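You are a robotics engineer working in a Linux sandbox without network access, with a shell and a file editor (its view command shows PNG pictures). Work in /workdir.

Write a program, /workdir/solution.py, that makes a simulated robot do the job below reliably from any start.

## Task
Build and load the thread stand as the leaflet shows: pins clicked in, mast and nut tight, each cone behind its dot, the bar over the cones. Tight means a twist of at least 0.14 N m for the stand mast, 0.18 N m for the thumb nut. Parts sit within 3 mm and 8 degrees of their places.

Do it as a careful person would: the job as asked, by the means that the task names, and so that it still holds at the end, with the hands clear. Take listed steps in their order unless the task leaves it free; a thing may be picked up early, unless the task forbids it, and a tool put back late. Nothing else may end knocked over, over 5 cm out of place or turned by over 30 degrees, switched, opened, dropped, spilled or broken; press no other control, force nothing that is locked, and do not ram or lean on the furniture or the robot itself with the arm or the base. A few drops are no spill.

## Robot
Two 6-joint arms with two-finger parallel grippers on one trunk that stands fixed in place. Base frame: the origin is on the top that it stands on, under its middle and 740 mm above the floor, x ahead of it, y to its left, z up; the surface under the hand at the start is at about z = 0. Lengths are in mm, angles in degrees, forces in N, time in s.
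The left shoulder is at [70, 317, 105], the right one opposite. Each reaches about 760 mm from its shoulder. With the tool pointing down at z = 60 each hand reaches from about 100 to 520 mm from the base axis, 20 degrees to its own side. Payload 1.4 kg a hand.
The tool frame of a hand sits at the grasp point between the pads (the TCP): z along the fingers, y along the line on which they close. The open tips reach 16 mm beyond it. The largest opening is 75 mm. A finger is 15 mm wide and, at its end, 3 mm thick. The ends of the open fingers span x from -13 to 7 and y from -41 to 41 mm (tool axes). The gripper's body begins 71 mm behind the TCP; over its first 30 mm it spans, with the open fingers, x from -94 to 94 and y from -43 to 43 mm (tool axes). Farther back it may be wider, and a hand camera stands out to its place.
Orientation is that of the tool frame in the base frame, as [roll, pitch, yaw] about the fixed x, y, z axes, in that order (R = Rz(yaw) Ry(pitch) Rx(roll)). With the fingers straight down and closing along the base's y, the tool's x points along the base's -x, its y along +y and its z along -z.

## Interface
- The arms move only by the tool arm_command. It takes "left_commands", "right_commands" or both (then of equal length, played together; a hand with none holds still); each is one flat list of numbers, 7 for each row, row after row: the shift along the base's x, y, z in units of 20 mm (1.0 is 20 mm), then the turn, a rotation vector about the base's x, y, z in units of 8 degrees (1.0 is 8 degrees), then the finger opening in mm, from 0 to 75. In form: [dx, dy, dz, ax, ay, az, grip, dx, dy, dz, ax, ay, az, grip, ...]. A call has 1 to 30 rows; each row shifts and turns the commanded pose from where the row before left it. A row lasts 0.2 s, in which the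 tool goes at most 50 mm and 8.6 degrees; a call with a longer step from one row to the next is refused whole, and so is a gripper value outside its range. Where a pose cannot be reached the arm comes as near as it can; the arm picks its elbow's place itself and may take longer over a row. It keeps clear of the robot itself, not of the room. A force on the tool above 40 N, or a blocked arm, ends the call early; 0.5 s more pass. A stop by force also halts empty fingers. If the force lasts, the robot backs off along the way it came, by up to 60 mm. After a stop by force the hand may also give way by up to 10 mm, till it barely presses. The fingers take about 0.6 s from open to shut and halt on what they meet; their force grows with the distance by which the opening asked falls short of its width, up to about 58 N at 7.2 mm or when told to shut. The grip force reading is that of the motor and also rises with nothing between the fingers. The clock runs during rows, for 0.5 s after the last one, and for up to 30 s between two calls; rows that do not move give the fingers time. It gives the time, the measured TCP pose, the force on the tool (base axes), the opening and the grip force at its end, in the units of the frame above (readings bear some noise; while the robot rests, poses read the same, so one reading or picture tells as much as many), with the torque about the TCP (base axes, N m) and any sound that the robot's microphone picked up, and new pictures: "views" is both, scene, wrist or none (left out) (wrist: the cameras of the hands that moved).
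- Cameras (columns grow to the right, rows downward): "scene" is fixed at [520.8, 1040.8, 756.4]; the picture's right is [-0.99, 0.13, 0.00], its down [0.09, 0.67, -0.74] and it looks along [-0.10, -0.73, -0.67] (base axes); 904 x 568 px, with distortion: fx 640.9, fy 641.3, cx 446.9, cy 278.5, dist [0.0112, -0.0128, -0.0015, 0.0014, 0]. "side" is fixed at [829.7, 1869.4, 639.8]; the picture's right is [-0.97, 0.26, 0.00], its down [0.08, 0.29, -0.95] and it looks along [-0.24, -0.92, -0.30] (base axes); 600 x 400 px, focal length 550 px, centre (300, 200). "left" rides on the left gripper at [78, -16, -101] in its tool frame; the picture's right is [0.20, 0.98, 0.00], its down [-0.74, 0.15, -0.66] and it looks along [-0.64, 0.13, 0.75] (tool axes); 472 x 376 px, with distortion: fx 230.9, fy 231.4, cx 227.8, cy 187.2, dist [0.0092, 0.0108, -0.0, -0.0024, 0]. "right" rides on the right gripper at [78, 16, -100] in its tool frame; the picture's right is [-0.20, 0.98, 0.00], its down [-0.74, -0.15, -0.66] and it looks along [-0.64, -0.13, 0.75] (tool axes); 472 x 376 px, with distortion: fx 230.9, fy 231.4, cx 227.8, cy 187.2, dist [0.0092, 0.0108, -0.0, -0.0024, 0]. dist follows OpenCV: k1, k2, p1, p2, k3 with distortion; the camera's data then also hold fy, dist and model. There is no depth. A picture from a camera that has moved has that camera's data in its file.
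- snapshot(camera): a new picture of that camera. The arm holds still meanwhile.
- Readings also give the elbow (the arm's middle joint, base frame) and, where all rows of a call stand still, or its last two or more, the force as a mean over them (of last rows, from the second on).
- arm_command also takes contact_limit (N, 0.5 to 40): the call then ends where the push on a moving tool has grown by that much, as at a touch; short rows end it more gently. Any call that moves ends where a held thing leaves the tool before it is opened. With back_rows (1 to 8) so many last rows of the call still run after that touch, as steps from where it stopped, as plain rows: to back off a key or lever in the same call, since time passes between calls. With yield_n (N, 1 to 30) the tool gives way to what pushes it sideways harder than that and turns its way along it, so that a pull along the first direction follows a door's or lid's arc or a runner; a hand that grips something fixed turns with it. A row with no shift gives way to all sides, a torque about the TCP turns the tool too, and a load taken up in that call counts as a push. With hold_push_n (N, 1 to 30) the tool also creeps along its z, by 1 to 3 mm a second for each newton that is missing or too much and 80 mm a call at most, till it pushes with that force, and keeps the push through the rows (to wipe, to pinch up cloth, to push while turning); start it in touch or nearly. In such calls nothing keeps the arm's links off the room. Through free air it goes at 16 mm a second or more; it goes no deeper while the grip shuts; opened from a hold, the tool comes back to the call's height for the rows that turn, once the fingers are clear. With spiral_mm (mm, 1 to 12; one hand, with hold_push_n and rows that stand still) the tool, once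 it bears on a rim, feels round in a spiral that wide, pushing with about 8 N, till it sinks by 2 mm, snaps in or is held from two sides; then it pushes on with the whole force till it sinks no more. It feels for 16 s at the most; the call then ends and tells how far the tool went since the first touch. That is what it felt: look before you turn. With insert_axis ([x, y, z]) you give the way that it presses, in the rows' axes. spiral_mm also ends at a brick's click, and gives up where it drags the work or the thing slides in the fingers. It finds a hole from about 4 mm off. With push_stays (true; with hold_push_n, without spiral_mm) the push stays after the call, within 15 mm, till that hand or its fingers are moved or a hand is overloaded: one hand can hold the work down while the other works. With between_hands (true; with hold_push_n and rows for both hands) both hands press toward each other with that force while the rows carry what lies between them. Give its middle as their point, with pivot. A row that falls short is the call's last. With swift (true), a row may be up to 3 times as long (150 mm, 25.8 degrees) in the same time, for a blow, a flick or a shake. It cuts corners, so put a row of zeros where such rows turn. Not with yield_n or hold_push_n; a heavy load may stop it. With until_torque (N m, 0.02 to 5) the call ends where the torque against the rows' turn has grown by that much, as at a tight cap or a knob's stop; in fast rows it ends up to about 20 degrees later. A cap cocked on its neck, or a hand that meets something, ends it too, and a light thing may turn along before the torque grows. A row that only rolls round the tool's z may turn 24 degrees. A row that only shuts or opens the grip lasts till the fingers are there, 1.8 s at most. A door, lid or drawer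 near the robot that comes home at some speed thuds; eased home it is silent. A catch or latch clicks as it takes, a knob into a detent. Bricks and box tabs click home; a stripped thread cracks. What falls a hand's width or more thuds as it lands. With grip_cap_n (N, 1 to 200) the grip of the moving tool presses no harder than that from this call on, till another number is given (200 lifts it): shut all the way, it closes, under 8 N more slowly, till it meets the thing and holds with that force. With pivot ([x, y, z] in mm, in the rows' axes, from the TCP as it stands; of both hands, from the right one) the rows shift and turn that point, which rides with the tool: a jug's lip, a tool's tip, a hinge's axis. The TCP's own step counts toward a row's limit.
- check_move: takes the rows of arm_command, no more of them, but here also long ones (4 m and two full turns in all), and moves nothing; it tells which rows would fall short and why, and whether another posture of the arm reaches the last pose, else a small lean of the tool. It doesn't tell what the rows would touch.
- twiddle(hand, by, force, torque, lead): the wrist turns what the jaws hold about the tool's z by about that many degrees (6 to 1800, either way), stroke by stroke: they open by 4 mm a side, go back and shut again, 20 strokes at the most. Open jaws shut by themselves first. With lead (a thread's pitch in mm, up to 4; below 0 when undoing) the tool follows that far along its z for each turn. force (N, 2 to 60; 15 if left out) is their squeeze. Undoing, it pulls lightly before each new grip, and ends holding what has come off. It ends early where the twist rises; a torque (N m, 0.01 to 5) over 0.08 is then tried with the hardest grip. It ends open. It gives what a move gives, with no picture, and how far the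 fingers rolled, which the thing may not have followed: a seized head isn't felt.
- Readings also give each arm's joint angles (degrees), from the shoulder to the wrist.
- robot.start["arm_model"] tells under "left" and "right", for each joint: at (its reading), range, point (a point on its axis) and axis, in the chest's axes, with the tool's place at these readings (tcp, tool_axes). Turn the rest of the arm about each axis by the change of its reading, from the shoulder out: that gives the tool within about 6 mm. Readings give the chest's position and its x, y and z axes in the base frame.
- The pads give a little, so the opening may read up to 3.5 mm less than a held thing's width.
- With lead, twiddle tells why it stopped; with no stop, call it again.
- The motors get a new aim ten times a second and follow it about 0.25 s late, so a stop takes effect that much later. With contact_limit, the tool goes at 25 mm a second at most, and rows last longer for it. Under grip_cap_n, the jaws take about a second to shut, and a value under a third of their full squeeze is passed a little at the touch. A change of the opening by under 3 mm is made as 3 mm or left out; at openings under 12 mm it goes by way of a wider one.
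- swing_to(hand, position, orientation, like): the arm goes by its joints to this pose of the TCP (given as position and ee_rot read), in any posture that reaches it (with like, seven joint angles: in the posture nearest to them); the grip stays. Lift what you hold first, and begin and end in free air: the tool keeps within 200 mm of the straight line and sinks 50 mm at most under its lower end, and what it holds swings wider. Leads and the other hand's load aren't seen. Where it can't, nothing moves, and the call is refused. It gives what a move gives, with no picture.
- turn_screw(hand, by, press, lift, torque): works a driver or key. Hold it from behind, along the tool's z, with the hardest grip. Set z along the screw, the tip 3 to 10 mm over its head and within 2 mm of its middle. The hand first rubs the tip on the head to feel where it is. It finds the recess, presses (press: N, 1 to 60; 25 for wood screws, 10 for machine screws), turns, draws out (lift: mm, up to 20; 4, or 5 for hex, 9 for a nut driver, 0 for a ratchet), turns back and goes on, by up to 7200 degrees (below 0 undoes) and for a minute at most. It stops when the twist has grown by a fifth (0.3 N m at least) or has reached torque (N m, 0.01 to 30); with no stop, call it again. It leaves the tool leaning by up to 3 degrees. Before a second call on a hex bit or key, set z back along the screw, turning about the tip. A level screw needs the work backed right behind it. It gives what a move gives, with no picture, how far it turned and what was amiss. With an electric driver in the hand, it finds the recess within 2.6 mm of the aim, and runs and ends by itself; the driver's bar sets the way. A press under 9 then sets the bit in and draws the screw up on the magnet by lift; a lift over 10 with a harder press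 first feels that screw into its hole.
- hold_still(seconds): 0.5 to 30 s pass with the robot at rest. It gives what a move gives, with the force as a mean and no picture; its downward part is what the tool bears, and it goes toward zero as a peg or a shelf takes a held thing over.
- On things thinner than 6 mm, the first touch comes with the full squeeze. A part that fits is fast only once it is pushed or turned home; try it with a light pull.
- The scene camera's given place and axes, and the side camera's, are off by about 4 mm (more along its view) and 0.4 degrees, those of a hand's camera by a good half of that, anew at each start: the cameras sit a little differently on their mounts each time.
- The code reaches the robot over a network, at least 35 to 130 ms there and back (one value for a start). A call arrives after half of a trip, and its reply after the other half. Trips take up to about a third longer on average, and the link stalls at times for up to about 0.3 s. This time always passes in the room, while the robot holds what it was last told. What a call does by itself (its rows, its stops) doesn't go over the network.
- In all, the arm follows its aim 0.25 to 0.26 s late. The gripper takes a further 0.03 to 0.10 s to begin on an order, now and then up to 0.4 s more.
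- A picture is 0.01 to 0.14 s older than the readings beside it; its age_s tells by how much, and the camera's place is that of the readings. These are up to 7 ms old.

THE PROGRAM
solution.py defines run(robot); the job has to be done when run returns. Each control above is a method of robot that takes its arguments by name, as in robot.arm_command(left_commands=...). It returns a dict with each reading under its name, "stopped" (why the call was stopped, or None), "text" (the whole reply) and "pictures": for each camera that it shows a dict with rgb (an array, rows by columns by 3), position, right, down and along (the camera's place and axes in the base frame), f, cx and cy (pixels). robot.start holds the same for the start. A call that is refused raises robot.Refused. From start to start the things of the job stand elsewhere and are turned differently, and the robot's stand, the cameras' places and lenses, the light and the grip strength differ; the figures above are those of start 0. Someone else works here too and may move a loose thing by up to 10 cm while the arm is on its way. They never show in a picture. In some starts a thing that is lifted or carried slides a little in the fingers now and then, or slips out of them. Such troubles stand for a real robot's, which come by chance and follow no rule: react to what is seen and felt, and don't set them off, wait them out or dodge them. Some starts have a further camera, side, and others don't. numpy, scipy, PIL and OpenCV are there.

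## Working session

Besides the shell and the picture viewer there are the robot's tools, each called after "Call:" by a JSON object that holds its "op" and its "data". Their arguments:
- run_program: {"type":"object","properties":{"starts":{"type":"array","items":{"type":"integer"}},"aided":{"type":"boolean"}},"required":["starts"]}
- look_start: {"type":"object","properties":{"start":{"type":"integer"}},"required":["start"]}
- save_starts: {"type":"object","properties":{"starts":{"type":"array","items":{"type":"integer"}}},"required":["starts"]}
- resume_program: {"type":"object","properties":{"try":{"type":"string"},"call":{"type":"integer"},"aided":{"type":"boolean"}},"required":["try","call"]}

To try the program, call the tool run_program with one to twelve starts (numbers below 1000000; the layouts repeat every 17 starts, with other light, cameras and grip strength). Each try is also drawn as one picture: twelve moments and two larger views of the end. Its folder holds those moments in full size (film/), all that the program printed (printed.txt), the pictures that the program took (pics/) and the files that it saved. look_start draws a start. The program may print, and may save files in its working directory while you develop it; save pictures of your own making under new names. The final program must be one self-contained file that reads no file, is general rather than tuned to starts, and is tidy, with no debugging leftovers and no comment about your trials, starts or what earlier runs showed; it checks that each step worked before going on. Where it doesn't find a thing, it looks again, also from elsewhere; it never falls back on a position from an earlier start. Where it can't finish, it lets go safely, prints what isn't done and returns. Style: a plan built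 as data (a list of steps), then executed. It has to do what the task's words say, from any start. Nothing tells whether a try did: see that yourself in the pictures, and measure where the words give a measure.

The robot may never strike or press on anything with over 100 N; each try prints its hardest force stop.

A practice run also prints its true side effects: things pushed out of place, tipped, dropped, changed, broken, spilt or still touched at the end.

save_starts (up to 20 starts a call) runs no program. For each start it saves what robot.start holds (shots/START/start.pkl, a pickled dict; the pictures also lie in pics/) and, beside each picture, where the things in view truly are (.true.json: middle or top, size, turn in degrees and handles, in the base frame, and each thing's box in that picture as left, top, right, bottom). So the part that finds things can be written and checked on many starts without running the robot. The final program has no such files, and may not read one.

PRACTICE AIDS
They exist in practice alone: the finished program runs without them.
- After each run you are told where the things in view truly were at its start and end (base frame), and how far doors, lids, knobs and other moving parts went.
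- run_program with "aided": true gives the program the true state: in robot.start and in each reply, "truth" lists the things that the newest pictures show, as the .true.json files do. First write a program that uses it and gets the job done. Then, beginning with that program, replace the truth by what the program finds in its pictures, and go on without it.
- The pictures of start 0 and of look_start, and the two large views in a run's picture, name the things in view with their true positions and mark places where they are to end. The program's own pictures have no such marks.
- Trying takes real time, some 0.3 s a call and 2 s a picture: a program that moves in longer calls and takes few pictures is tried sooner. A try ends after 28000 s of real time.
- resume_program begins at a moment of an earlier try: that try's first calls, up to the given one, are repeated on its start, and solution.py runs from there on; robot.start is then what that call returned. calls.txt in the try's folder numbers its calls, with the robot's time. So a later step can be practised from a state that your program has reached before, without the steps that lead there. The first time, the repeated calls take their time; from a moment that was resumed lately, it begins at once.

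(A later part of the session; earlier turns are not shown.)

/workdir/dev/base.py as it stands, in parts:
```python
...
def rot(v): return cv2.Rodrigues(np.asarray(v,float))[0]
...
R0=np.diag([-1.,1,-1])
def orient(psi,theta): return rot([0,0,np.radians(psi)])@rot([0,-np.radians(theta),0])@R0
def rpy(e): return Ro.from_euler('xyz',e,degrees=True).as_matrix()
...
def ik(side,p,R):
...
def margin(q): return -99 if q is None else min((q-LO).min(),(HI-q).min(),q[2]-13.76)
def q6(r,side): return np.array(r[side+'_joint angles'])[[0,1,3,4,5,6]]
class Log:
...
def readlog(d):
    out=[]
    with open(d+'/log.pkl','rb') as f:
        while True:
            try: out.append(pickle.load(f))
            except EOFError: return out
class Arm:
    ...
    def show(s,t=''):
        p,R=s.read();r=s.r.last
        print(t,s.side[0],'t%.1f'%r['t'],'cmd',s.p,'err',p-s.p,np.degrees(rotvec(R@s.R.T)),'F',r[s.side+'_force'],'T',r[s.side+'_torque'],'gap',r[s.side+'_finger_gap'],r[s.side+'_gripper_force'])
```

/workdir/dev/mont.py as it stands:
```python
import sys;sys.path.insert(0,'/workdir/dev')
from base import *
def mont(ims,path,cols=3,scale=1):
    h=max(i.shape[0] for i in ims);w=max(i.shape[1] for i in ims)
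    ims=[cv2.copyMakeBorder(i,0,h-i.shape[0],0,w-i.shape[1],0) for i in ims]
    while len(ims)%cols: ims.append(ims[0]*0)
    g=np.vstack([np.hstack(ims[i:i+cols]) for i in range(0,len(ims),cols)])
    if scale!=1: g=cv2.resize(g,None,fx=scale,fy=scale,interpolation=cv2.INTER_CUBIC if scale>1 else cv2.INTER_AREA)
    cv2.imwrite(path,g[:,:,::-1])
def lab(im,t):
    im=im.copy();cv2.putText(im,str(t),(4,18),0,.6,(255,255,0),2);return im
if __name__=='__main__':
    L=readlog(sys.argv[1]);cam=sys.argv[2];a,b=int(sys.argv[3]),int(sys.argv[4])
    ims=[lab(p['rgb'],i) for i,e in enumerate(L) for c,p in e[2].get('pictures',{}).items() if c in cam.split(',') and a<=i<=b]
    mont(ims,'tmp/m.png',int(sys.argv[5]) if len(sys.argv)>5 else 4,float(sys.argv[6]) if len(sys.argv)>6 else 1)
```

View /workdir/tmp/m.png

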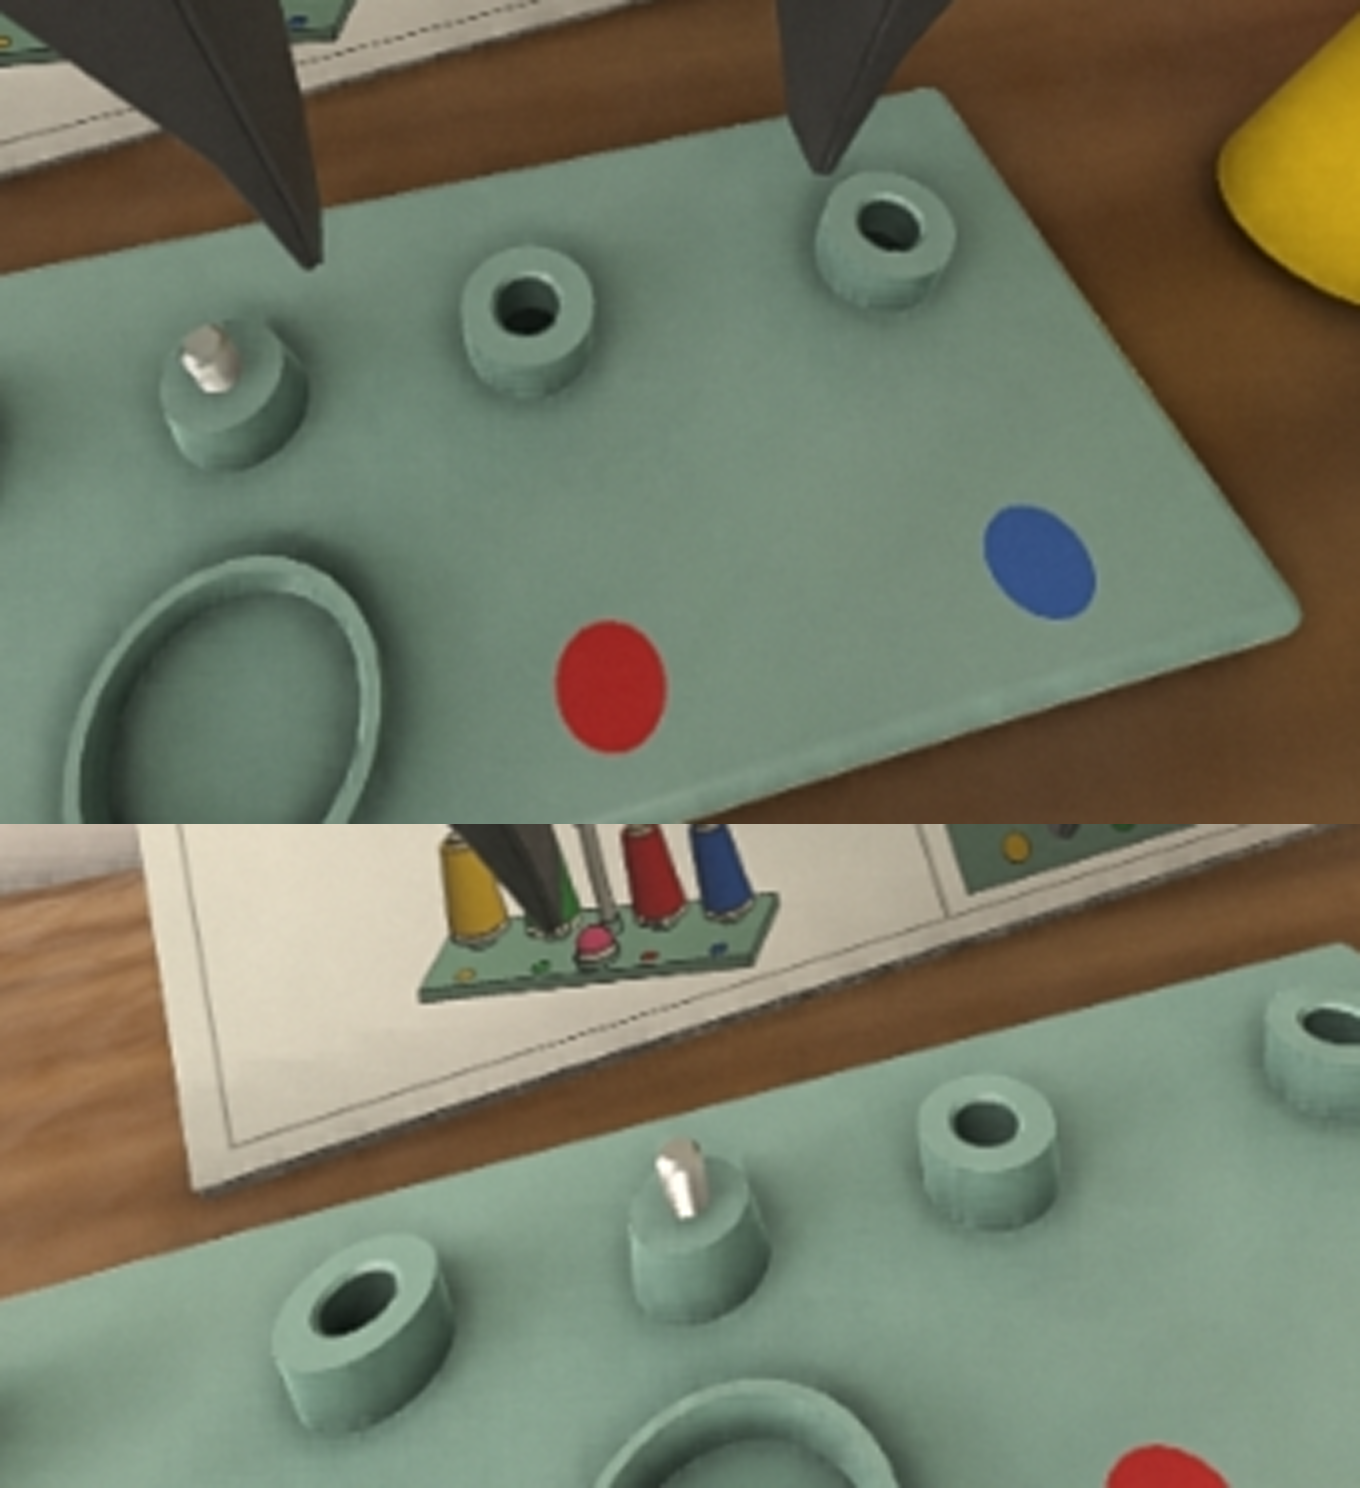

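```bash
cd /workdir; cat > dev/eng0.py <<'E'
import sys;sys.path.insert(0,'/workdir/dev')
from mont import *
from scipy.optimize import least_squares
class View:
    def __init__(s,p):
        s.rgb=p['rgb'];s.C=np.array(p['position'],float);u,_,vt=np.linalg.svd(np.array([p['right'],p['down'],p['along']],float));s.R=u@vt
        s.f=np.array([p['f'],p.get('fy',p['f'])]);s.c=np.array([p['cx'],p['cy']]);s.d=np.array(p.get('dist',[0]*5),float)
        s.img=cv2.GaussianBlur(s.rgb.astype('f4'),(0,0),.7);s.C0,s.R0=s.C.copy(),s.R.copy()
    def pix(s,Y):
        z=np.maximum(Y[...,2],1e-3);x,y=Y[...,0]/z,Y[...,1]/z;r2=np.minimum(x*x+y*y,4);k1,k2,p1,p2,k3=s.d
        g=1+r2*(k1+r2*(k2+r2*k3))
        return np.stack([x*g+2*p1*x*y+p2*(r2+2*x*x),y*g+p1*(r2+2*y*y)+2*p2*x*y],-1)*s.f+s.c
    def proj(s,X): return s.pix((np.asarray(X,float)-s.C)@s.R.T)
    def ray(s,uv):
        K=np.array([[s.f[0],0,s.c[0]],[0,s.f[1],s.c[1]],[0,0,1]])
        n=cv2.undistortPoints(np.array(uv,float).reshape(-1,1,2),K,s.d).reshape(-1,2)
        return np.c_[n,np.ones(len(n))]@s.R
    def onz(s,uv,z):
        r=s.ray(uv); return s.C+r*((z-s.C[2])/r[:,2])[:,None]
    def samp(s,uv): return cv2.remap(s.img,uv[...,0].astype('f4'),uv[...,1].astype('f4'),cv2.INTER_CUBIC,borderMode=cv2.BORDER_REPLICATE)
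def circ(x,y,z,r,n=24):
    a=np.arange(n)*2*np.pi/n;return np.c_[x+r*np.cos(a),y+r*np.sin(a),np.full(n,z)],np.c_[-np.sin(a),np.cos(a),np.zeros(n)]
def line(a,b,n):
    a,b=np.array(a,float),np.array(b,float);t=(np.arange(n)+.5)/n;return a+t[:,None]*(b-a),np.tile((b-a)/np.linalg.norm(b-a),(n,1))
def sil(x,y,z0,r0,z1,r1,C,n=6):
    d=np.hypot(C[0]-x,C[1]-y);a=np.arctan2(C[1]-y,C[0]-x);rc=r0+(r1-r0)*(C[2]-z0)/(z1-z0);b=np.arccos(np.clip(rc/d,-1,1))
    o=[line((x+r0*np.cos(t),y+r0*np.sin(t),z0),(x+r1*np.cos(t),y+r1*np.sin(t),z1),n) for t in(a+b,a-b)]
    return np.vstack([o[0][0],o[1][0]]),np.vstack([o[0][1],o[1][1]])
def hidden(P,C,fr):
    h=np.zeros(len(P),bool);D=C-P
    for x,y,z0,r0,z1,r1 in fr:
        ta=(z0+.2-P[:,2])/D[:,2];tb=(z1-.2-P[:,2])/D[:,2];lo=np.maximum(np.minimum(ta,tb),0);hi=np.minimum(np.maximum(ta,tb),1)
        t=lo[:,None]+(hi-lo)[:,None]*np.linspace(0,1,40);Q=P[:,None]+t[...,None]*D[:,None]
        h|=(hi>lo)&(np.hypot(Q[...,0]-x,Q[...,1]-y)<r0+(r1-r0)*(Q[...,2]-z0)/(z1-z0)-.3).any(1)
    return h
def normals(v,P,T):
    uv=v.proj(P);t=v.proj(P+T*.2)-uv;t/=np.linalg.norm(t,axis=1)[:,None]+1e-9;return uv,np.c_[-t[:,1],t[:,0]]
def search(v,uv,n,L):
    s=np.arange(-L-.5,L+.51,.5);I=v.samp(uv[:,None]+s[None,:,None]*n[:,None]);g=np.linalg.norm(I[:,2:]-I[:,:-2],axis=2);s=s[1:-1]
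    pk=(g[:,1:-1]>=g[:,2:])&(g[:,1:-1]>g[:,:-2]);sc=np.where(pk,g[:,1:-1]*np.exp(-.5*(s[1:-1]/(L*.7))**2),0);k=sc.argmax(1)+1;i=np.arange(len(g))
    a,b,c=g[i,k-1],g[i,k],g[i,k+1];off=s[k]+.25*(a-c)/np.minimum(a-2*b+c,-1e-6)
    return off,np.where(sc.max(1)>0,b,0)
def inimg(v,P,uv,m=4):
    h,w=v.rgb.shape[:2];return (uv[:,0]>m)&(uv[:,0]<w-1-m)&(uv[:,1]>m)&(uv[:,1]<h-1-m)&((P-v.C)@v.R[2]>10)
def draw(v,uv,k=2,col=(255,0,255),im=None):
    if im is None: im=cv2.resize(v.rgb,None,fx=k,fy=k,interpolation=cv2.INTER_CUBIC)
    for u in uv:
        if np.abs(u).max()<5000: cv2.circle(im,tuple(int(x) for x in np.round(((u+.5)*k-.5)*16)),12,col,-1,cv2.LINE_AA,4)
    return im
E
cat > dev/platefit.py <<'E'
from eng0 import *
L=readlog('runs/003_start1')
G=dict(sx=22.5,s1=58,s2=135,sz=26,sr=13,hr=6.3,dx=-43,dr=9,rx=-36,rr=22,ri=19.5,rz=20,br=12,bz=28,tr=4,hx=62.5,hy=175,d1=58,d2=135,top=12)
def model(g,C):
    E=[];fr=[]
    for y in(-g['s2'],-g['s1'],g['s1'],g['s2']):
        E+=[circ(g['sx'],y,g['sz'],g['hr']),circ(g['sx'],y,g['sz'],g['sr']),sil(g['sx'],y,g['top'],g['sr'],g['sz'],g['sr'],C,3),circ(g['sx'],y,g['top'],g['sr'],12)];fr.append((g['sx'],y,g['top'],g['sr'],g['sz'],g['sr']))
    for y in(-g['d2'],-g['d1'],g['d1'],g['d2']): E.append(circ(g['dx'],y,g['top'],g['dr']))
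    E+=[circ(g['rx'],0,g['rz'],g['rr']),circ(g['rx'],0,g['rz'],g['ri']),circ(g['sx'],0,g['bz'],g['br']),sil(g['sx'],0,g['top'],g['br'],g['bz'],g['br'],C,3),sil(g['sx'],0,g['bz'],g['tr'],40,g['tr'],C,4)]
    fr+=[(g['sx'],0,g['top'],g['br'],g['bz'],g['br']),(g['sx'],0,g['bz'],4,42,4)]
    hx,hy=g['hx'],g['hy']
    for a,b,nr,d in(((hx,-hy+5),(hx,hy-5),(1,0),hx),((-hx,-hy+5),(-hx,hy-5),(-1,0),hx),((-hx+5,hy),(hx-5,hy),(0,1),hy),((-hx+5,-hy),(hx-5,-hy),(0,-1),hy)):
        z=1 if np.dot(C[:2],nr)>d else g['top']-1
        E.append(line(a+(z,),b+(z,),int(d==hx)*20+12))
    return np.vstack([e[0] for e in E]),np.vstack([e[1] for e in E]),fr
O=np.array([430,-103.8,0])
V=[];ids=list(range(38,55))
for i in ids:
    v=View(L[i][2]['pictures']['right']);v.C=v.C-O;v.C0=v.C.copy();V.append(v)
def finger(v,uv):
    m=(v.rgb.max(2)<85)&(v.rgb.max(2).astype(int)-v.rgb.min(2)<14);m=cv2.morphologyEx(m.astype('u1'),cv2.MORPH_OPEN,np.ones((3,3)));n,l,st,_=cv2.connectedComponentsWithStats(m);m=cv2.dilate((l==1+st[1:,4].argmax()).astype('u1'),np.ones((9,9)))
    return m[np.clip(uv[:,1],0,375).astype(int),np.clip(uv[:,0],0,471).astype(int)]>0
def meas(v,Ls):
    P,T,fr=model(G,v.C);uv,n=normals(v,P,T);ok=inimg(v,P,uv)&~hidden(P,v.C,fr)&~finger(v,uv);off,g=search(v,uv,n,Ls);ok&=g>2.5
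    return ok,uv+off[:,None]*n,n,np.minimum(g/15,1),P
def setp(v,x): v.C=v.C0+x[:3];v.R=v.R0@rot(x[3:]/57.3).T
X=np.zeros((len(V),6))
for k,v in enumerate(V):
    best=None
    P,T,fr=model(G,v.C);uv,n=normals(v,P,T);ok=inimg(v,P,uv)&~hidden(P,v.C,fr)
    gx=cv2.Sobel(v.img,-1,1,0);gy=cv2.Sobel(v.img,-1,0,1)
    for a in np.arange(-6,6.1,.5):
      for b in np.arange(-6,6.1,.5):
        x=np.r_[0,0,0,a*v.R0[0]+b*v.R0[1]];setp(v,x);u=np.round(v.proj(P[ok])).astype(int);u[:,0]=u[:,0].clip(0,471);u[:,1]=u[:,1].clip(0,375)
        sc=np.minimum(np.linalg.norm(gx[u[:,1],u[:,0]]*n[ok,:1]+gy[u[:,1],u[:,0]]*n[ok,1:],axis=1),100).sum()
        if best is None or sc>best[0]:best=(sc,x)
    X[k]=best[1];setp(v,X[k])
    for Ls in(8,6,5,4,3,3,2,2):
        ok,m,n,w,P=meas(v,Ls)
        def f(x): setp(v,x);return np.r_[(((v.proj(P)-m)*n).sum(1)*w)[ok],x*.03]
        X[k]=least_squares(f,X[k],loss='cauchy',f_scale=Ls/4).x;setp(v,X[k])
keys=[k for k in G if k not in('top',)]
for Ls in(4,3,3,2,2,1.5):
    M=[meas(v,Ls) for v in V];Cs=[v.C.copy() for v in V];g0=np.array([G[k] for k in keys],float)
    def f(x):
        g=dict(G);g.update(zip(keys,x[:len(keys)]));o=[(x[:len(keys)]-g0)*.2,[(g['hy']-175)*100]]
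        for k,v in enumerate(V):
            setp(v,x[len(keys)+6*k:][:6]);ok,m,n,w,_=M[k];o.append((((v.proj(model(g,Cs[k])[0])-m)*n).sum(1)*w)[ok])
        return np.concatenate(o)
    r=least_squares(f,np.r_[g0,X.ravel()],loss='cauchy',f_scale=.4,max_nfev=6);f(r.x);G.update(zip(keys,r.x));X=r.x[len(keys):].reshape(-1,6)
    print({k:round(float(x),2) for k,x in G.items()},np.median(np.abs(r.fun)))
out=[]
for i,v,x in zip(ids,V,X):
    r=L[i][2];p=np.array(r['right_position'])-O;Rt=rpy(r['right_ee_rot']);D=rot(x[3:]/57.3)
    print(i,q6(r,'right'),'dC',x[:3],'dR',x[3:],'tool',Rt.T@x[3:],'dTCP',v.C+D@(p-v.C0)-p)
    out.append((q6(r,'right'),v.C+O,v.R,v.C0+O,v.R0))
pickle.dump(out,open('tmp/poses.pkl','wb'))
mont([draw(v,v.proj(P[ok]))[:460] for v in [V[1],V[4],V[8],V[9]] for ok,m,n,w,P in[meas(v,2)]],'tmp/m.png',2)
E
cd /workdir; time PYTHONPATH=dev python3 dev/platefit.py
```

```text
Traceback (most recent call last):
  File "/workdir/dev/platefit.py", line 1, in <module>
    from eng0 import *
  File "/workdir/dev/eng0.py", line 2, in <module>
    from mont import *
  File "/workdir/dev/mont.py", line 2, in <module>
    from base import *
  File "/workdir/dev/base.py", line 1, in <module>
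    import numpy as np, cv2, pickle, time
ModuleNotFoundError: No module named 'cv2'

real	0m0.177s
user	0m0.194s
sys	0m0.035s
```

View /workdir/tmp/m.png

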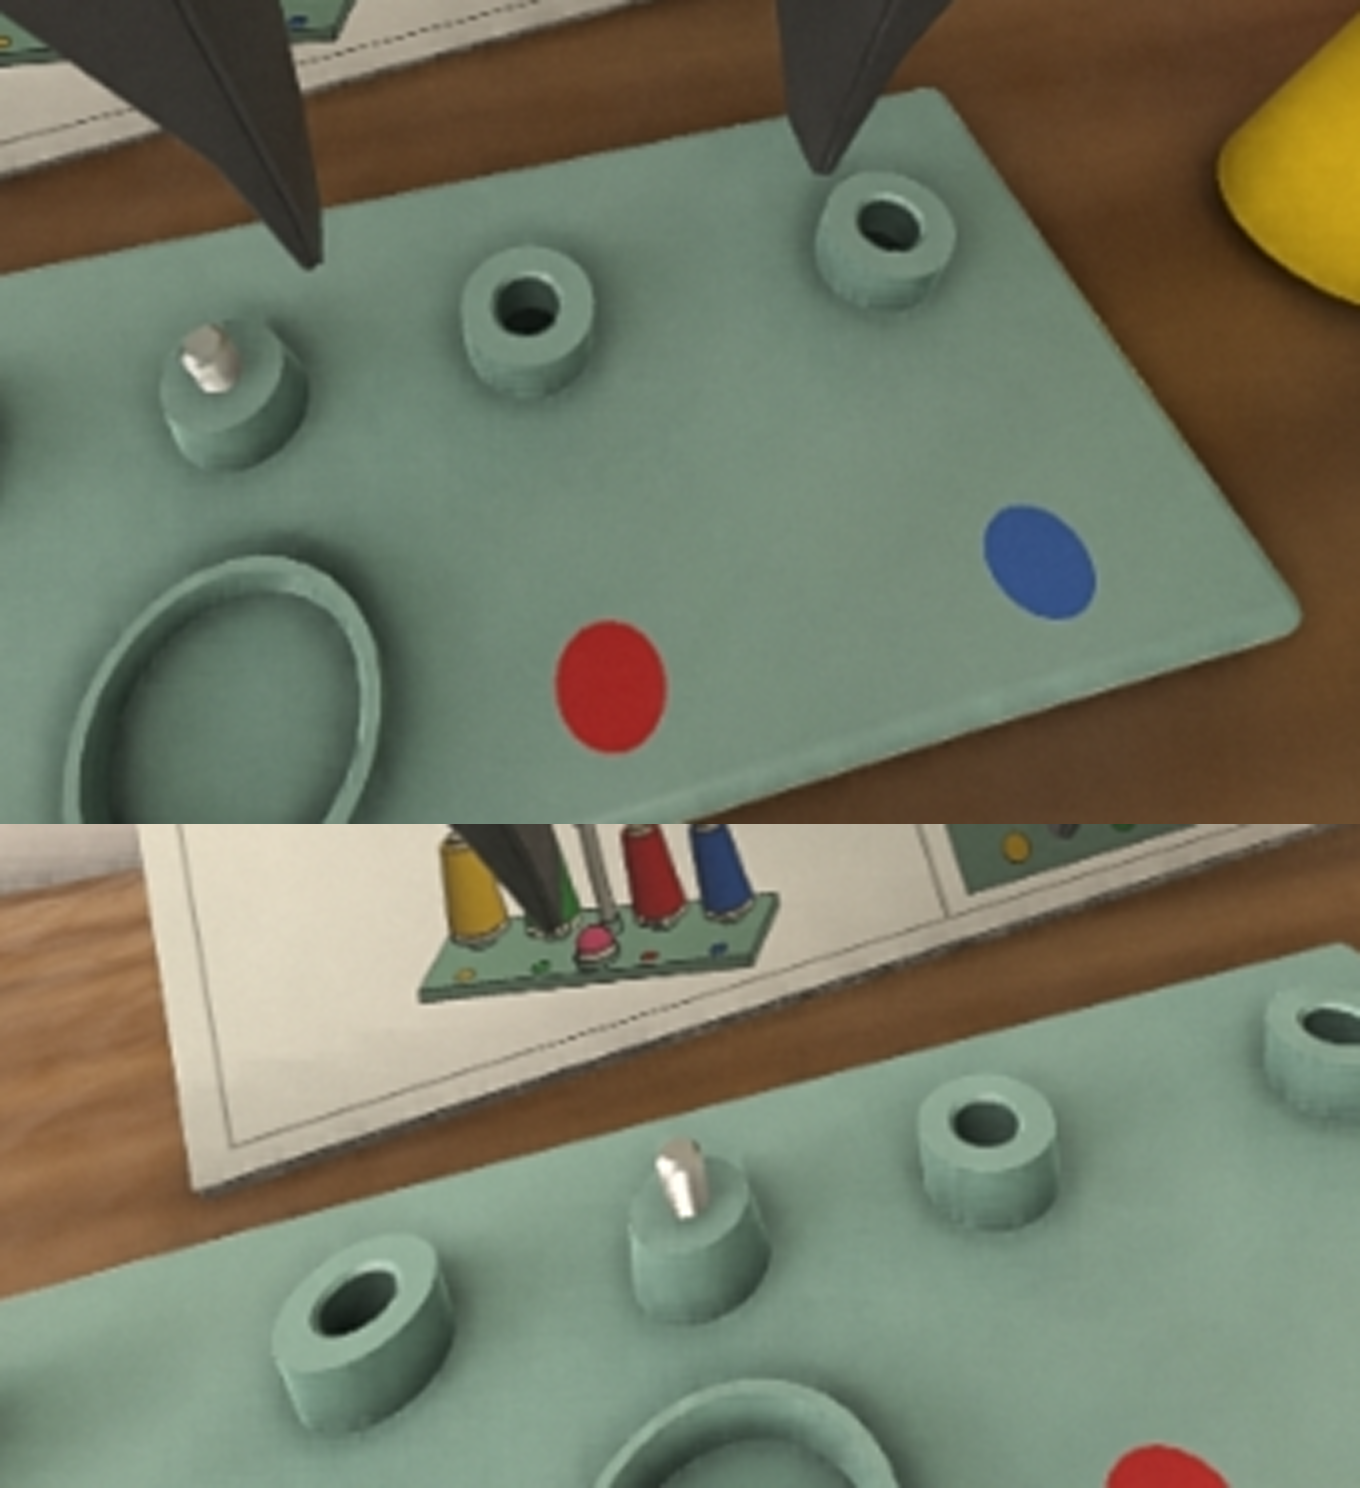

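```bash
cd /workdir; echo $PYTHONPATH; time python3 dev/platefit.py
```

```text
  File "/workdir/dev/platefit.py", line 19, in <module>
    v=View(L[i][2]['pictures']['right']);v.C=v.C-O;v.C0=v.C.copy();V.append(v)
           ~~~~~~~~~~~~~~~~~~~^^^^^^^^^
KeyError: 'right'

real	0m0.835s
user	0m0.623s
sys	0m0.230s
```

```bash
cd /workdir; sed -i 's/range(38,55)/range(38,54)/' dev/platefit.py; time python3 dev/platefit.py
```

```text
{'sx': 18.93, 's1': 58.21, 's2': 135.46, 'sz': 25.58, 'sr': 13.02, 'hr': 6.23, 'dx': -43.6, 'dr': 8.8, 'rx': -37.71, 'rr': 21.32, 'ri': 19.35, 'rz': 17.34, 'br': 11.21, 'bz': 26.15, 'tr': 3.6, 'hx': 62.26, 'hy': 175.0, 'd1': 58.36, 'd2': 136.03, 'top': 12.0} 0.26311623686575203
{'sx': 18.65, 's1': 58.27, 's2': 135.59, 'sz': 25.56, 'sr': 13.02, 'hr': 6.26, 'dx': -43.41, 'dr': 8.99, 'rx': -37.44, 'rr': 21.01, 'ri': 19.95, 'rz': 16.97, 'br': 11.24, 'bz': 26.05, 'tr': 3.6, 'hx': 62.05, 'hy': 175.0, 'd1': 58.27, 'd2': 135.95, 'top': 12.0} 0.2067704107275361
{'sx': 18.47, 's1': 58.25, 's2': 135.55, 'sz': 25.66, 'sr': 13.0, 'hr': 6.27, 'dx': -43.58, 'dr': 8.95, 'rx': -37.55, 'rr': 20.77, 'ri': 20.37, 'rz': 17.21, 'br': 11.24, 'bz': 26.17, 'tr': 3.6, 'hx': 62.13, 'hy': 175.0, 'd1': 58.25, 'd2': 135.86, 'top': 12.0} 0.19564652405964586
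{'sx': 18.48, 's1': 58.26, 's2': 135.57, 'sz': 25.65, 'sr': 13.01, 'hr': 6.26, 'dx': -43.57, 'dr': 8.95, 'rx': -37.47, 'rr': 20.55, 'ri': 20.45, 'rz': 17.24, 'br': 11.23, 'bz': 26.15, 'tr': 3.6, 'hx': 62.12, 'hy': 175.0, 'd1': 58.26, 'd2': 135.87, 'top': 12.0} 0.18229417553887475
{'sx': 18.47, 's1': 58.26, 's2': 135.57, 'sz': 25.66, 'sr': 13.01, 'hr': 6.27, 'dx': -43.58, 'dr': 8.94, 'rx': -37.53, 'rr': 20.58, 'ri': 20.52, 'rz': 17.5, 'br': 11.23, 'bz': 26.14, 'tr': 3.6, 'hx': 62.13, 'hy': 175.0, 'd1': 58.26, 'd2': 135.85, 'top': 12.0} 0.18494682849901756
{'sx': 18.47, 's1': 58.26, 's2': 135.58, 'sz': 25.64, 'sr': 13.02, 'hr': 6.27, 'dx': -43.59, 'dr': 8.94, 'rx': -37.66, 'rr': 20.57, 'ri': 20.53, 'rz': 17.78, 'br': 11.22, 'bz': 26.15, 'tr': 3.6, 'hx': 62.13, 'hy': 175.0, 'd1': 58.25, 'd2': 135.8, 'top': 12.0} 0.1743916368428266
38 [23.6 15.  69.9 74.6 91.2  3.3] dC [ 1.86  0.91 -1.09] dR [ 1.27 -0.88 -2.97] tool [ 0.21 -1.27  3.1 ] dTCP [ 3.94 -3.16  1.  ]
39 [23.6 22.9 69.4 76.4 90.8  3.4] dC [ 2.19  1.66 -1.52] dR [ 0.76 -1.16 -3.02] tool [ 0.29 -1.34  3.03] dTCP [ 4.72 -2.29  0.63]
40 [25.5 40.4 52.9 86.4 90.5 -4.1] dC [ 3.08  0.77 -2.25] dR [ 0.26 -1.46 -3.5 ] tool [ 0.52 -1.37  3.51] dTCP [ 6.97 -3.47 -0.19]
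41 [24.8 10.5 99.1 41.  87.6 -4.5] dC [ 1.05  0.75 -1.75] dR [ 1.32 -0.48 -2.74] tool [ 0.56 -1.07  2.83] dTCP [ 3.5  -3.34  0.14]
42 [ 28.1  10.9  97.9  43.6 103.4  24.6] dC [5.28 9.24 3.  ] dR [-1.88 -1.09 -2.49] tool [ 2.89 -1.09  1.19] dTCP [5.39 2.63 5.8 ]
43 [ 31.4   1.1 108.3  30.6 111.4  23.9] dC [-7.74 -6.52 -8.34] dR [ 1.21 -2.47  1.95] tool [-2.25 -2.45 -0.55] dTCP [-6.64 -1.93 -3.22]
44 [ 16.8   2.7 106.   34.7  61.2 -33. ] dC [-0.71 -3.86 -1.7 ] dR [ 1.27  0.51 -2.3 ] tool [ 0.88 -0.83  2.39] dTCP [ 3.13 -6.68 -0.19]
45 [ 19.1  22.5  84.   61.3  79.9 -39.6] dC [ 0.29 -4.29 -1.41] dR [ 0.88 -0.71 -3.27] tool [ 1.05 -1.11  3.1 ] dTCP [ 5.68 -6.95  0.62]
46 [ 24.7  30.4  73.3  75.7  89.4 -64.7] dC [ 1.51 -6.81 -0.7 ] dR [ 0.67 -0.84 -3.29] tool [ 0.88 -0.67  3.28] dTCP [ 7.44 -6.76  0.5 ]
47 [17.7 37.9 61.4 80.3 90.  17.1] dC [-5.58 -1.94 -4.7 ] dR [ 1.14 -4.4  -1.25] tool [-1.08 -4.41  1.25] dTCP [ 1.56 -1.79  1.27]
48 [24.4 10.5 99.2 40.9 87.9 -4.2] dC [ 1.88 -0.16 -1.88] dR [ 1.33 -0.56 -3.  ] tool [ 0.7  -1.12  3.06] dTCP [ 4.49 -4.81  0.14]
49 [19.4 -0.4 91.3 60.  85.2 -9.1] dC [ 0.24  0.5  -1.69] dR [ 1.48 -0.72 -2.65] tool [ 0.5  -1.35  2.77] dTCP [ 2.8  -3.34  0.78]
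50 [19.2 -0.4 91.  60.5 84.9 -9.4] dC [-0.25  0.37 -1.75] dR [ 1.44 -0.76 -2.66] tool [ 0.55 -1.37  2.75] dTCP [ 2.37 -3.5   0.78]
51 [19.2 -0.4 91.  60.6 85.  -9.4] dC [-0.17  0.36 -1.83] dR [ 1.45 -0.76 -2.63] tool [ 0.52 -1.37  2.72] dTCP [ 2.44 -3.45  0.7 ]
52 [19.1 -0.4 91.  60.6 84.7 -9.4] dC [-0.03  0.21 -1.8 ] dR [ 1.44 -0.72 -2.62] tool [ 0.5  -1.35  2.72] dTCP [ 2.55 -3.58  0.66]
53 [19.2 -0.4 91.  60.6 84.9 -9.4] dC [ 0.11 -0.16 -1.87] dR [ 1.51 -0.72 -2.71] tool [ 0.5  -1.37  2.83] dTCP [ 2.75 -4.08  0.64]
real	1m8.997s
user	1m15.154s
sys	0m0.360s
```

```bash
cd /workdir; cat > dev/exp2.py <<'E'
def run(robot):
    r=Log(robot);a=Arm(r,'right');b=Arm(r,'left')
    def go(arm,p,psi,th,**k):
        m=margin(ik(arm.side,np.array(p,float),orient(psi,th)))
        if m<1: print('skip',p,psi,th,m);return
        arm.go(p,orient(psi,th),**k);print(r.n,end=' ');arm.show()
    V=dict(views='wrist')
    go(a,[396,-295,170],0,15);go(b,[396,295,170],0,15)
    go(a,[400,-360,150],0,10,**V);go(a,[420,-360,140],0,30,**V);go(a,[470,-440,140],-20,30,**V)
    go(a,[300,-260,190],10,30);go(a,[270,-150,120],30,20,**V);go(a,[275,-135,60],30,15,**V);go(a,[275,-135,50],30,30,**V);go(a,[260,-160,120],30,20)
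    go(a,[200,-230,110],80,0,**V);go(a,[190,-230,70],90,0,**V);go(a,[200,-240,80],20,10,**V);go(a,[240,-170,170],30,30)
    go(a,[240,-90,170],45,45,**V);go(a,[250,-70,200],45,45,**V);go(a,[250,-70,120],45,20,**V);go(a,[240,-170,170],30,30)
    go(a,[300,-260,230],10,30)
    go(b,[440,180,90],-20,15,**V);go(b,[450,170,70],-20,30,**V);go(b,[440,180,60],-20,0,**V);go(b,[400,220,160],-20,20)
    go(b,[300,170,130],-30,15,**V);go(b,[300,170,115],0,30,**V);go(b,[210,90,130],-60,15);go(b,[200,75,70],-60,15,**V);go(b,[200,75,65],-60,30,**V);go(b,[210,90,140],-60,15)
    go(b,[250,250,230],-30,30)
    go(b,[250,180,250],-80,45);go(a,[270,-120,250],0,45,views='both');r.snapshot(camera='left')
    go(a,[300,-120,250],60,45);r.snapshot(camera='left')
    go(a,[330,-120,300],10,60);r.snapshot(camera='left')
    go(b,[280,120,300],-80,60,views='both')
    a.go(grip=20);r.snapshot(camera='left')
E
cat dev/base.py dev/exp2.py > solution.py
```

```text
(no output)
```

Call:
{"op": "run_program", "data": {"starts": [1]}}

```text
start 1: the program ran to its end; ended at 60 s after 40 calls; force stops 0; side effects: none; picture: runs/004_start1/film.png
truly, at the start (base frame, mm): cone holder middle [459.0, 161.0, 20.0], turned -58.0 degrees; overlock cone middle [429.0, -355.0, 54.0], turned -110.0 degrees; cone holder middle [169.0, -30.0, 20.0], turned 58.0 degrees; overlock cone middle [328.0, -342.0, 54.0], turned -10.0 degrees; cone holder middle [642.0, 208.0, 20.0], turned 44.0 degrees; overlock cone middle [526.0, -469.0, 54.0], turned -69.0 degrees; cone holder middle [149.0, 177.0, 20.0], turned -143.0 degrees; overlock cone middle [329.0, -438.0, 54.0], turned -106.0 degrees; guide bar middle [187.0, -247.0, 5.0], turned -92.0 degrees; pin cushion middle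 [201.0, 67.0, 17.0], turned 5.0 degrees; spool pin middle [308.0, 161.0, 51.0], turned -98.0 degrees; spool pin middle [301.0, 113.0, 51.0], turned -98.0 degrees; spool pin middle [295.0, 66.0, 51.0], turned -98.0 degrees; spool pin middle [289.0, 18.0, 51.0], turned -98.0 degrees; stand mast middle [281.0, -37.0, 103.0], turned -98.0 degrees; thumb nut middle [282.0, -126.0, 9.0], turned -72.0 degrees
truly, at the end (base frame, mm): cone holder middle [459.0, 161.0, 20.0], turned -58.0 degrees; overlock cone middle [429.0, -355.0, 54.0], turned -110.0 degrees; cone holder middle [169.0, -30.0, 20.0], turned 58.0 degrees; overlock cone middle [328.0, -342.0, 54.0], turned -10.0 degrees; cone holder middle [642.0, 208.0, 20.0], turned 44.0 degrees; overlock cone middle [526.0, -469.0, 54.0], turned -69.0 degrees; cone holder middle [149.0, 177.0, 20.0], turned -143.0 degrees; overlock cone middle [329.0, -438.0, 54.0], turned -106.0 degrees; guide bar middle [187.0, -247.0, 5.0], turned -92.0 degrees; pin cushion middle [201.0, 67.0, 17.0], turned 5.0 degrees; spool pin middle [308.0, 161.0, 51.0], turned -98.0 degrees; spool pin middle [301.0, 113.0, 51.0], turned -98.0 degrees; spool pin middle [295.0, 66.0, 51.0], turned -98.0 degrees; spool pin middle [289.0, 18.0, 51.0], turned -98.0 degrees; stand mast middle [281.0, -37.0, 103.0], turned -97.0 degrees; thumb nut middle [282.0, -126.0, 9.0], turned -72.0 degrees
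] F [-1.1, -2.7, -2.5] T [0.06, -0.02, 0.02] gap 74.9 0.0
17  r t26.2 cmd [250. -70. 120.] err [-7.1  2.  -4.7] [-6.74 -2.78 23.76] F [-2.5, -1.5, -1.4] T [0.01, -0.04, -0.07] gap 74.9 0.0
18  r t27.7 cmd [ 240. -170.  170.] err [-4.2  7.3 -2.9] [-10.15  -3.09  22.81] F [-0.8, 1.8, 0.3] T [0.01, -0.05, 0.01] gap 74.9 0.1
19  r t29.4 cmd [ 300. -260.  230.] err [-3.8  3.7 -5.4] [-10.85   0.96  22.09] F [-2.0, 1.4, -3.1] T [0.0, -0.04, -0.04] gap 74.9 0.0
20  l t31.1 cmd [440. 180.  90.] err [-4.8  3.7  2.6] [0.13 0.38 0.9 ] F [-4.5, 2.6, -2.6] T [-0.02, 0.07, 0.05] gap 74.9 0.1
21  l t32.3 cmd [450. 170.  70.] err [ 1.2  2.5 -2.9] [ 0.57  0.54 -0.  ] F [3.6, -1.0, 1.4] T [0.03, 0.01, 0.01] gap 74.9 0.1
22  l t34.0 cmd [440. 180.  60.] err [-2.5 -1.1  1.8] [-0.61 -0.21  0.1 ] F [-6.7, 2.8, -1.4] T [-0.05, -0.04, 0.03] gap 74.9 0.0
23  l t35.4 cmd [400. 220. 160.] err [ 2.5 -2.5 -0.1] [0.2  0.56 0.2 ] F [2.2, -0.5, 1.6] T [0.02, 0.05, 0.04] gap 74.9 0.0
24  l t36.8 cmd [300. 170. 130.] err [ 1.1 -0.2 -1.2] [-0.1   0.4  -0.18] F [2.1, -0.6, 1.5] T [-0.01, 0.1, -0.05] gap 74.9 0.0
25  l t38.7 cmd [300. 170. 115.] err [0.  0.5 0. ] [ 0.   0.4 -0.2] F [0.9, -1.1, 2.0] T [-0.01, 0.06, -0.09] gap 74.9 0.0
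26  l t41.5 cmd [210.  90. 130.] err [ 0.5  2.3 -0.6] [-0.1  -0.62  0.93] F [-1.1, 1.7, -2.4] T [-0.04, -0.01, 0.05] gap 74.9 0.1
27  l t42.7 cmd [200.  75.  70.] err [1.4 0.7 6.3] [-0.57 -0.22 -0.03] F [-0.1, 0.7, 1.6] T [0.09, 0.04, -0.03] gap 74.9 0.0
28  l t44.0 cmd [200.  75.  65.] err [ 0.9 -0.2  1.4] [0.61 0.15 0.2 ] F [1.3, -1.8, 1.9] T [0.1, 0.04, 0.0] gap 74.9 0.1
29  l t45.2 cmd [210.  90. 140.] err [-0.4  0.2  0.7] [ 0.  -0.   0.3] F [-2.4, 1.7, -2.2] T [-0.03, -0.03, 0.04] gap 74.9 0.0
30  l t47.2 cmd [250. 250. 230.] err [ 0.2  0.3 -3.5] [0.63 0.56 0.15] F [0.8, -0.7, -0.3] T [0.02, 0.0, 0.01] gap 74.9 0.0
31  l t49.6 cmd [250. 180. 250.] err [-0.1  1.7 -1.9] [0.38 0.14 1.03] F [-1.7, 0.2, -3.5] T [0.07, -0.09, 0.06] gap 74.9 0.3
32  r t51.3 cmd [ 270. -120.  250.] err [-6.7  2.1 -4.7] [-15.39   3.19  19.17] F [0.5, -2.4, -2.8] T [0.07, -0.03, 0.04] gap 74.9 0.1
34  r t54.4 cmd [ 300. -120.  250.] err [-5.3  4.  -4. ] [-10.5  -12.14  18.36] F [-1.8, 0.0, -2.9] T [0.0, -0.07, -0.05] gap 74.9 0.0
36  r t57.0 cmd [ 330. -120.  300.] err [-4.8  1.8 -4. ] [-20.27  -0.28  14.27] F [-0.3, -2.7, -4.6] T [0.04, -0.01, 0.05] gap 74.9 0.1
38  l t58.5 cmd [280. 120. 300.] err [-1.   2.3 -3.3] [0.83 0.46 0.48] F [1.0, 1.2, 0.7] T [0.03, 0.04, -0.02] gap 74.9 0.0
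```

```bash
cd /workdir; head -18 runs/004_start1/printed.txt | cut -c1-150; python3 - <<'E'
import sys;sys.path.insert(0,'dev')
from mont import *
L=readlog('runs/004_start1')
for i in range(9,15):
    e=L[i];print(i,q6(e[2],'right'),ik('right',e[3][1],e[3][2]),[l for l in e[2]['text'].split('\n') if not l.startswith(('left_','right_','chest','t:'))])
E
python3 dev/mont.py runs/004_start1 right,left 1 29 4 1
```

```text
1  r t1.2 cmd [ 396. -295.  170.] err [ 0.   0.  -1.2] [0.1  0.6  0.13] F [3.3, 0.1, 2.3] T [0.01, 0.05, 0.0] gap 74.9 0.1
2  l t2.5 cmd [396. 295. 170.] err [ 1.6 -0.2 -1. ] [-0.39  0.5  -0.1 ] F [3.5, 0.5, 1.7] T [-0.01, 0.07, 0.01] gap 74.9 0.1
3  r t3.7 cmd [ 400. -360.  150.] err [-0.1  0.4  1.2] [-0.3  -0.4  -0.15] F [-4.5, 1.1, -3.2] T [-0.05, 0.0, -0.05] gap 74.9 0.1
4  r t5.1 cmd [ 420. -360.  140.] err [ 1.4 -0.1 -0.7] [-0.17  0.7   0.  ] F [1.4, -0.9, 1.3] T [-0.01, 0.1, -0.02] gap 74.9 0.0
5  r t6.5 cmd [ 470. -440.  140.] err [0.  2.2 1.5] [ 0.06 -0.34  0.8 ] F [-5.3, 2.5, -3.5] T [-0.02, -0.03, 0.03] gap 74.9 0.1
6  r t9.0 cmd [ 300. -260.  190.] err [ 6.4 -2.1  1. ] [ 0.38 -0.65 -0.05] F [1.9, -1.4, 2.6] T [0.02, -0.01, 0.06] gap 74.9 0.0
7  r t10.6 cmd [ 270. -150.  120.] err [ 1.2 -0.5  3.6] [ 0.3  -0.52 -0.2 ] F [0.2, -0.7, 1.6] T [-0.04, 0.04, 0.03] gap 74.9 0.0
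8  r t11.8 cmd [ 275. -135.   60.] err [ 1.2 -2.1  3.9] [ 0.22 -0.57 -0.03] F [-0.2, -2.3, 0.2] T [-0.01, 0.07, 0.04] gap 74.9 0.0
9  r t13.2 cmd [ 275. -135.   50.] err [ 1.9 -0.2  0.5] [-0.3   0.52 -0.  ] F [3.6, 1.0, 1.1] T [-0.01, 0.02, 0.07] gap 74.9 0.0
10  r t14.4 cmd [ 260. -160.  120.] err [ 0.1 -1.5 -3.1] [-0.03 -0.13 -0.03] F [-2.0, 0.5, -4.2] T [0.02, -0.09, -0.03] gap 74.9 0.0
11  r t16.8 cmd [ 200. -230.  110.] err [2.6 1.7 1.5] [ 0.54 -0.4  -0.8 ] F [2.5, 0.0, -0.6] T [0.01, 0.01, 0.0] gap 74.9 0.0
12  r t17.9 cmd [ 190. -230.   70.] err [ 0.4 -0.1  2. ] [ 0.   0.2 -0.7] F [1.8, 1.4, 1.1] T [-0.04, 0.0, -0.05] gap 74.9 0.0
13  r t20.3 cmd [ 200. -240.   80.] err [-6.1  1.1 -4.5] [-3.65  3.04 25.8 ] F [2.4, 0.8, 0.9] T [-0.21, 0.67, 0.11] gap 74.9 0.1
14  r t21.9 cmd [ 240. -170.  170.] err [-7.1  0.1 -5.5] [-10.74  -1.45  22.29] F [0.3, 1.0, -0.2] T [-0.07, 0.04, -0.02] gap 74.9 0.1
15  r t23.5 cmd [240. -90. 170.] err [-5.   2.9 -1. ] [-13.12  -8.4   18.51] F [0.9, -0.1, 2.4] T [-0.03, 0.04, 0.0] gap 74.9 0.0
16  r t24.6 cmd [250. -70. 200.] err [-4.7  2.6 -4.2] [-12.82  -9.07  18.75] F [-1.1, -2.7, -2.5] T [0.06, -0.02, 0.02] gap 74.9 0.0
17  r t26.2 cmd [250. -70. 120.] err [-7.1  2.  -4.7] [-6.74 -2.78 23.76] F [-2.5, -1.5, -1.4] T [0.01, -0.04, -0.07] gap 74.9 0.0
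18  r t27.7 cmd [ 240. -170.  170.] err [-4.2  7.3 -2.9] [-10.15  -3.09  22.81] F [-0.8, 1.8, 0.3] T [0.01, -0.05, 0.01] gap 74.9 0.1
9 [ 38.6 -14.5 136.5  28.8  94.1   7.5] [ 38.99 -15.3  137.39  28.21  94.48   7.8 ] ["right joints allow a turn about the tool's z of: [110.0, -130.0]"]
10 [ 35.1 -15.4 119.6  55.8  91.8   4.7] [ 35.33 -15.1  118.63  56.55  91.82   5.01] ["right joints allow a turn about the tool's z of: [120.0, -130.0]"]
11 [ 37.1 -18.8 123.3  75.   89.8 -42. ] [ 37.51 -19.03 123.76  75.27  90.   -42.49] ["right joints allow a turn about the tool's z of: [180.0, -70.0]"]
12 [ 40.8 -21.1 133.8  67.4  89.8 -48.5] [ 41.25 -21.33 134.36  66.97  90.   -48.75] ["right joints allow a turn about the tool's z of: [180.0, -50.0]"]
13 [ 29.2 -23.7 133.8  64.2  89.7 -16.8] [ 22.92 -26.49 134.11  62.39  90.51   2.88] ["right hand out of reach, approached as far as the arm can: row 9 (row 9: the arm would meet the robot's body; short by 1.0 mm and 6.0 degrees)", "right joints allow a turn about the tool's z of: [0.0, -90.0]"]
14 [ 42.5 -25.6 116.6  63.8  93.8 -13. ] [ 37.32 -28.   117.5   60.7   93.65   6.35] ["right joints allow a turn about the tool's z of: [140.0, -110.0]"]
```

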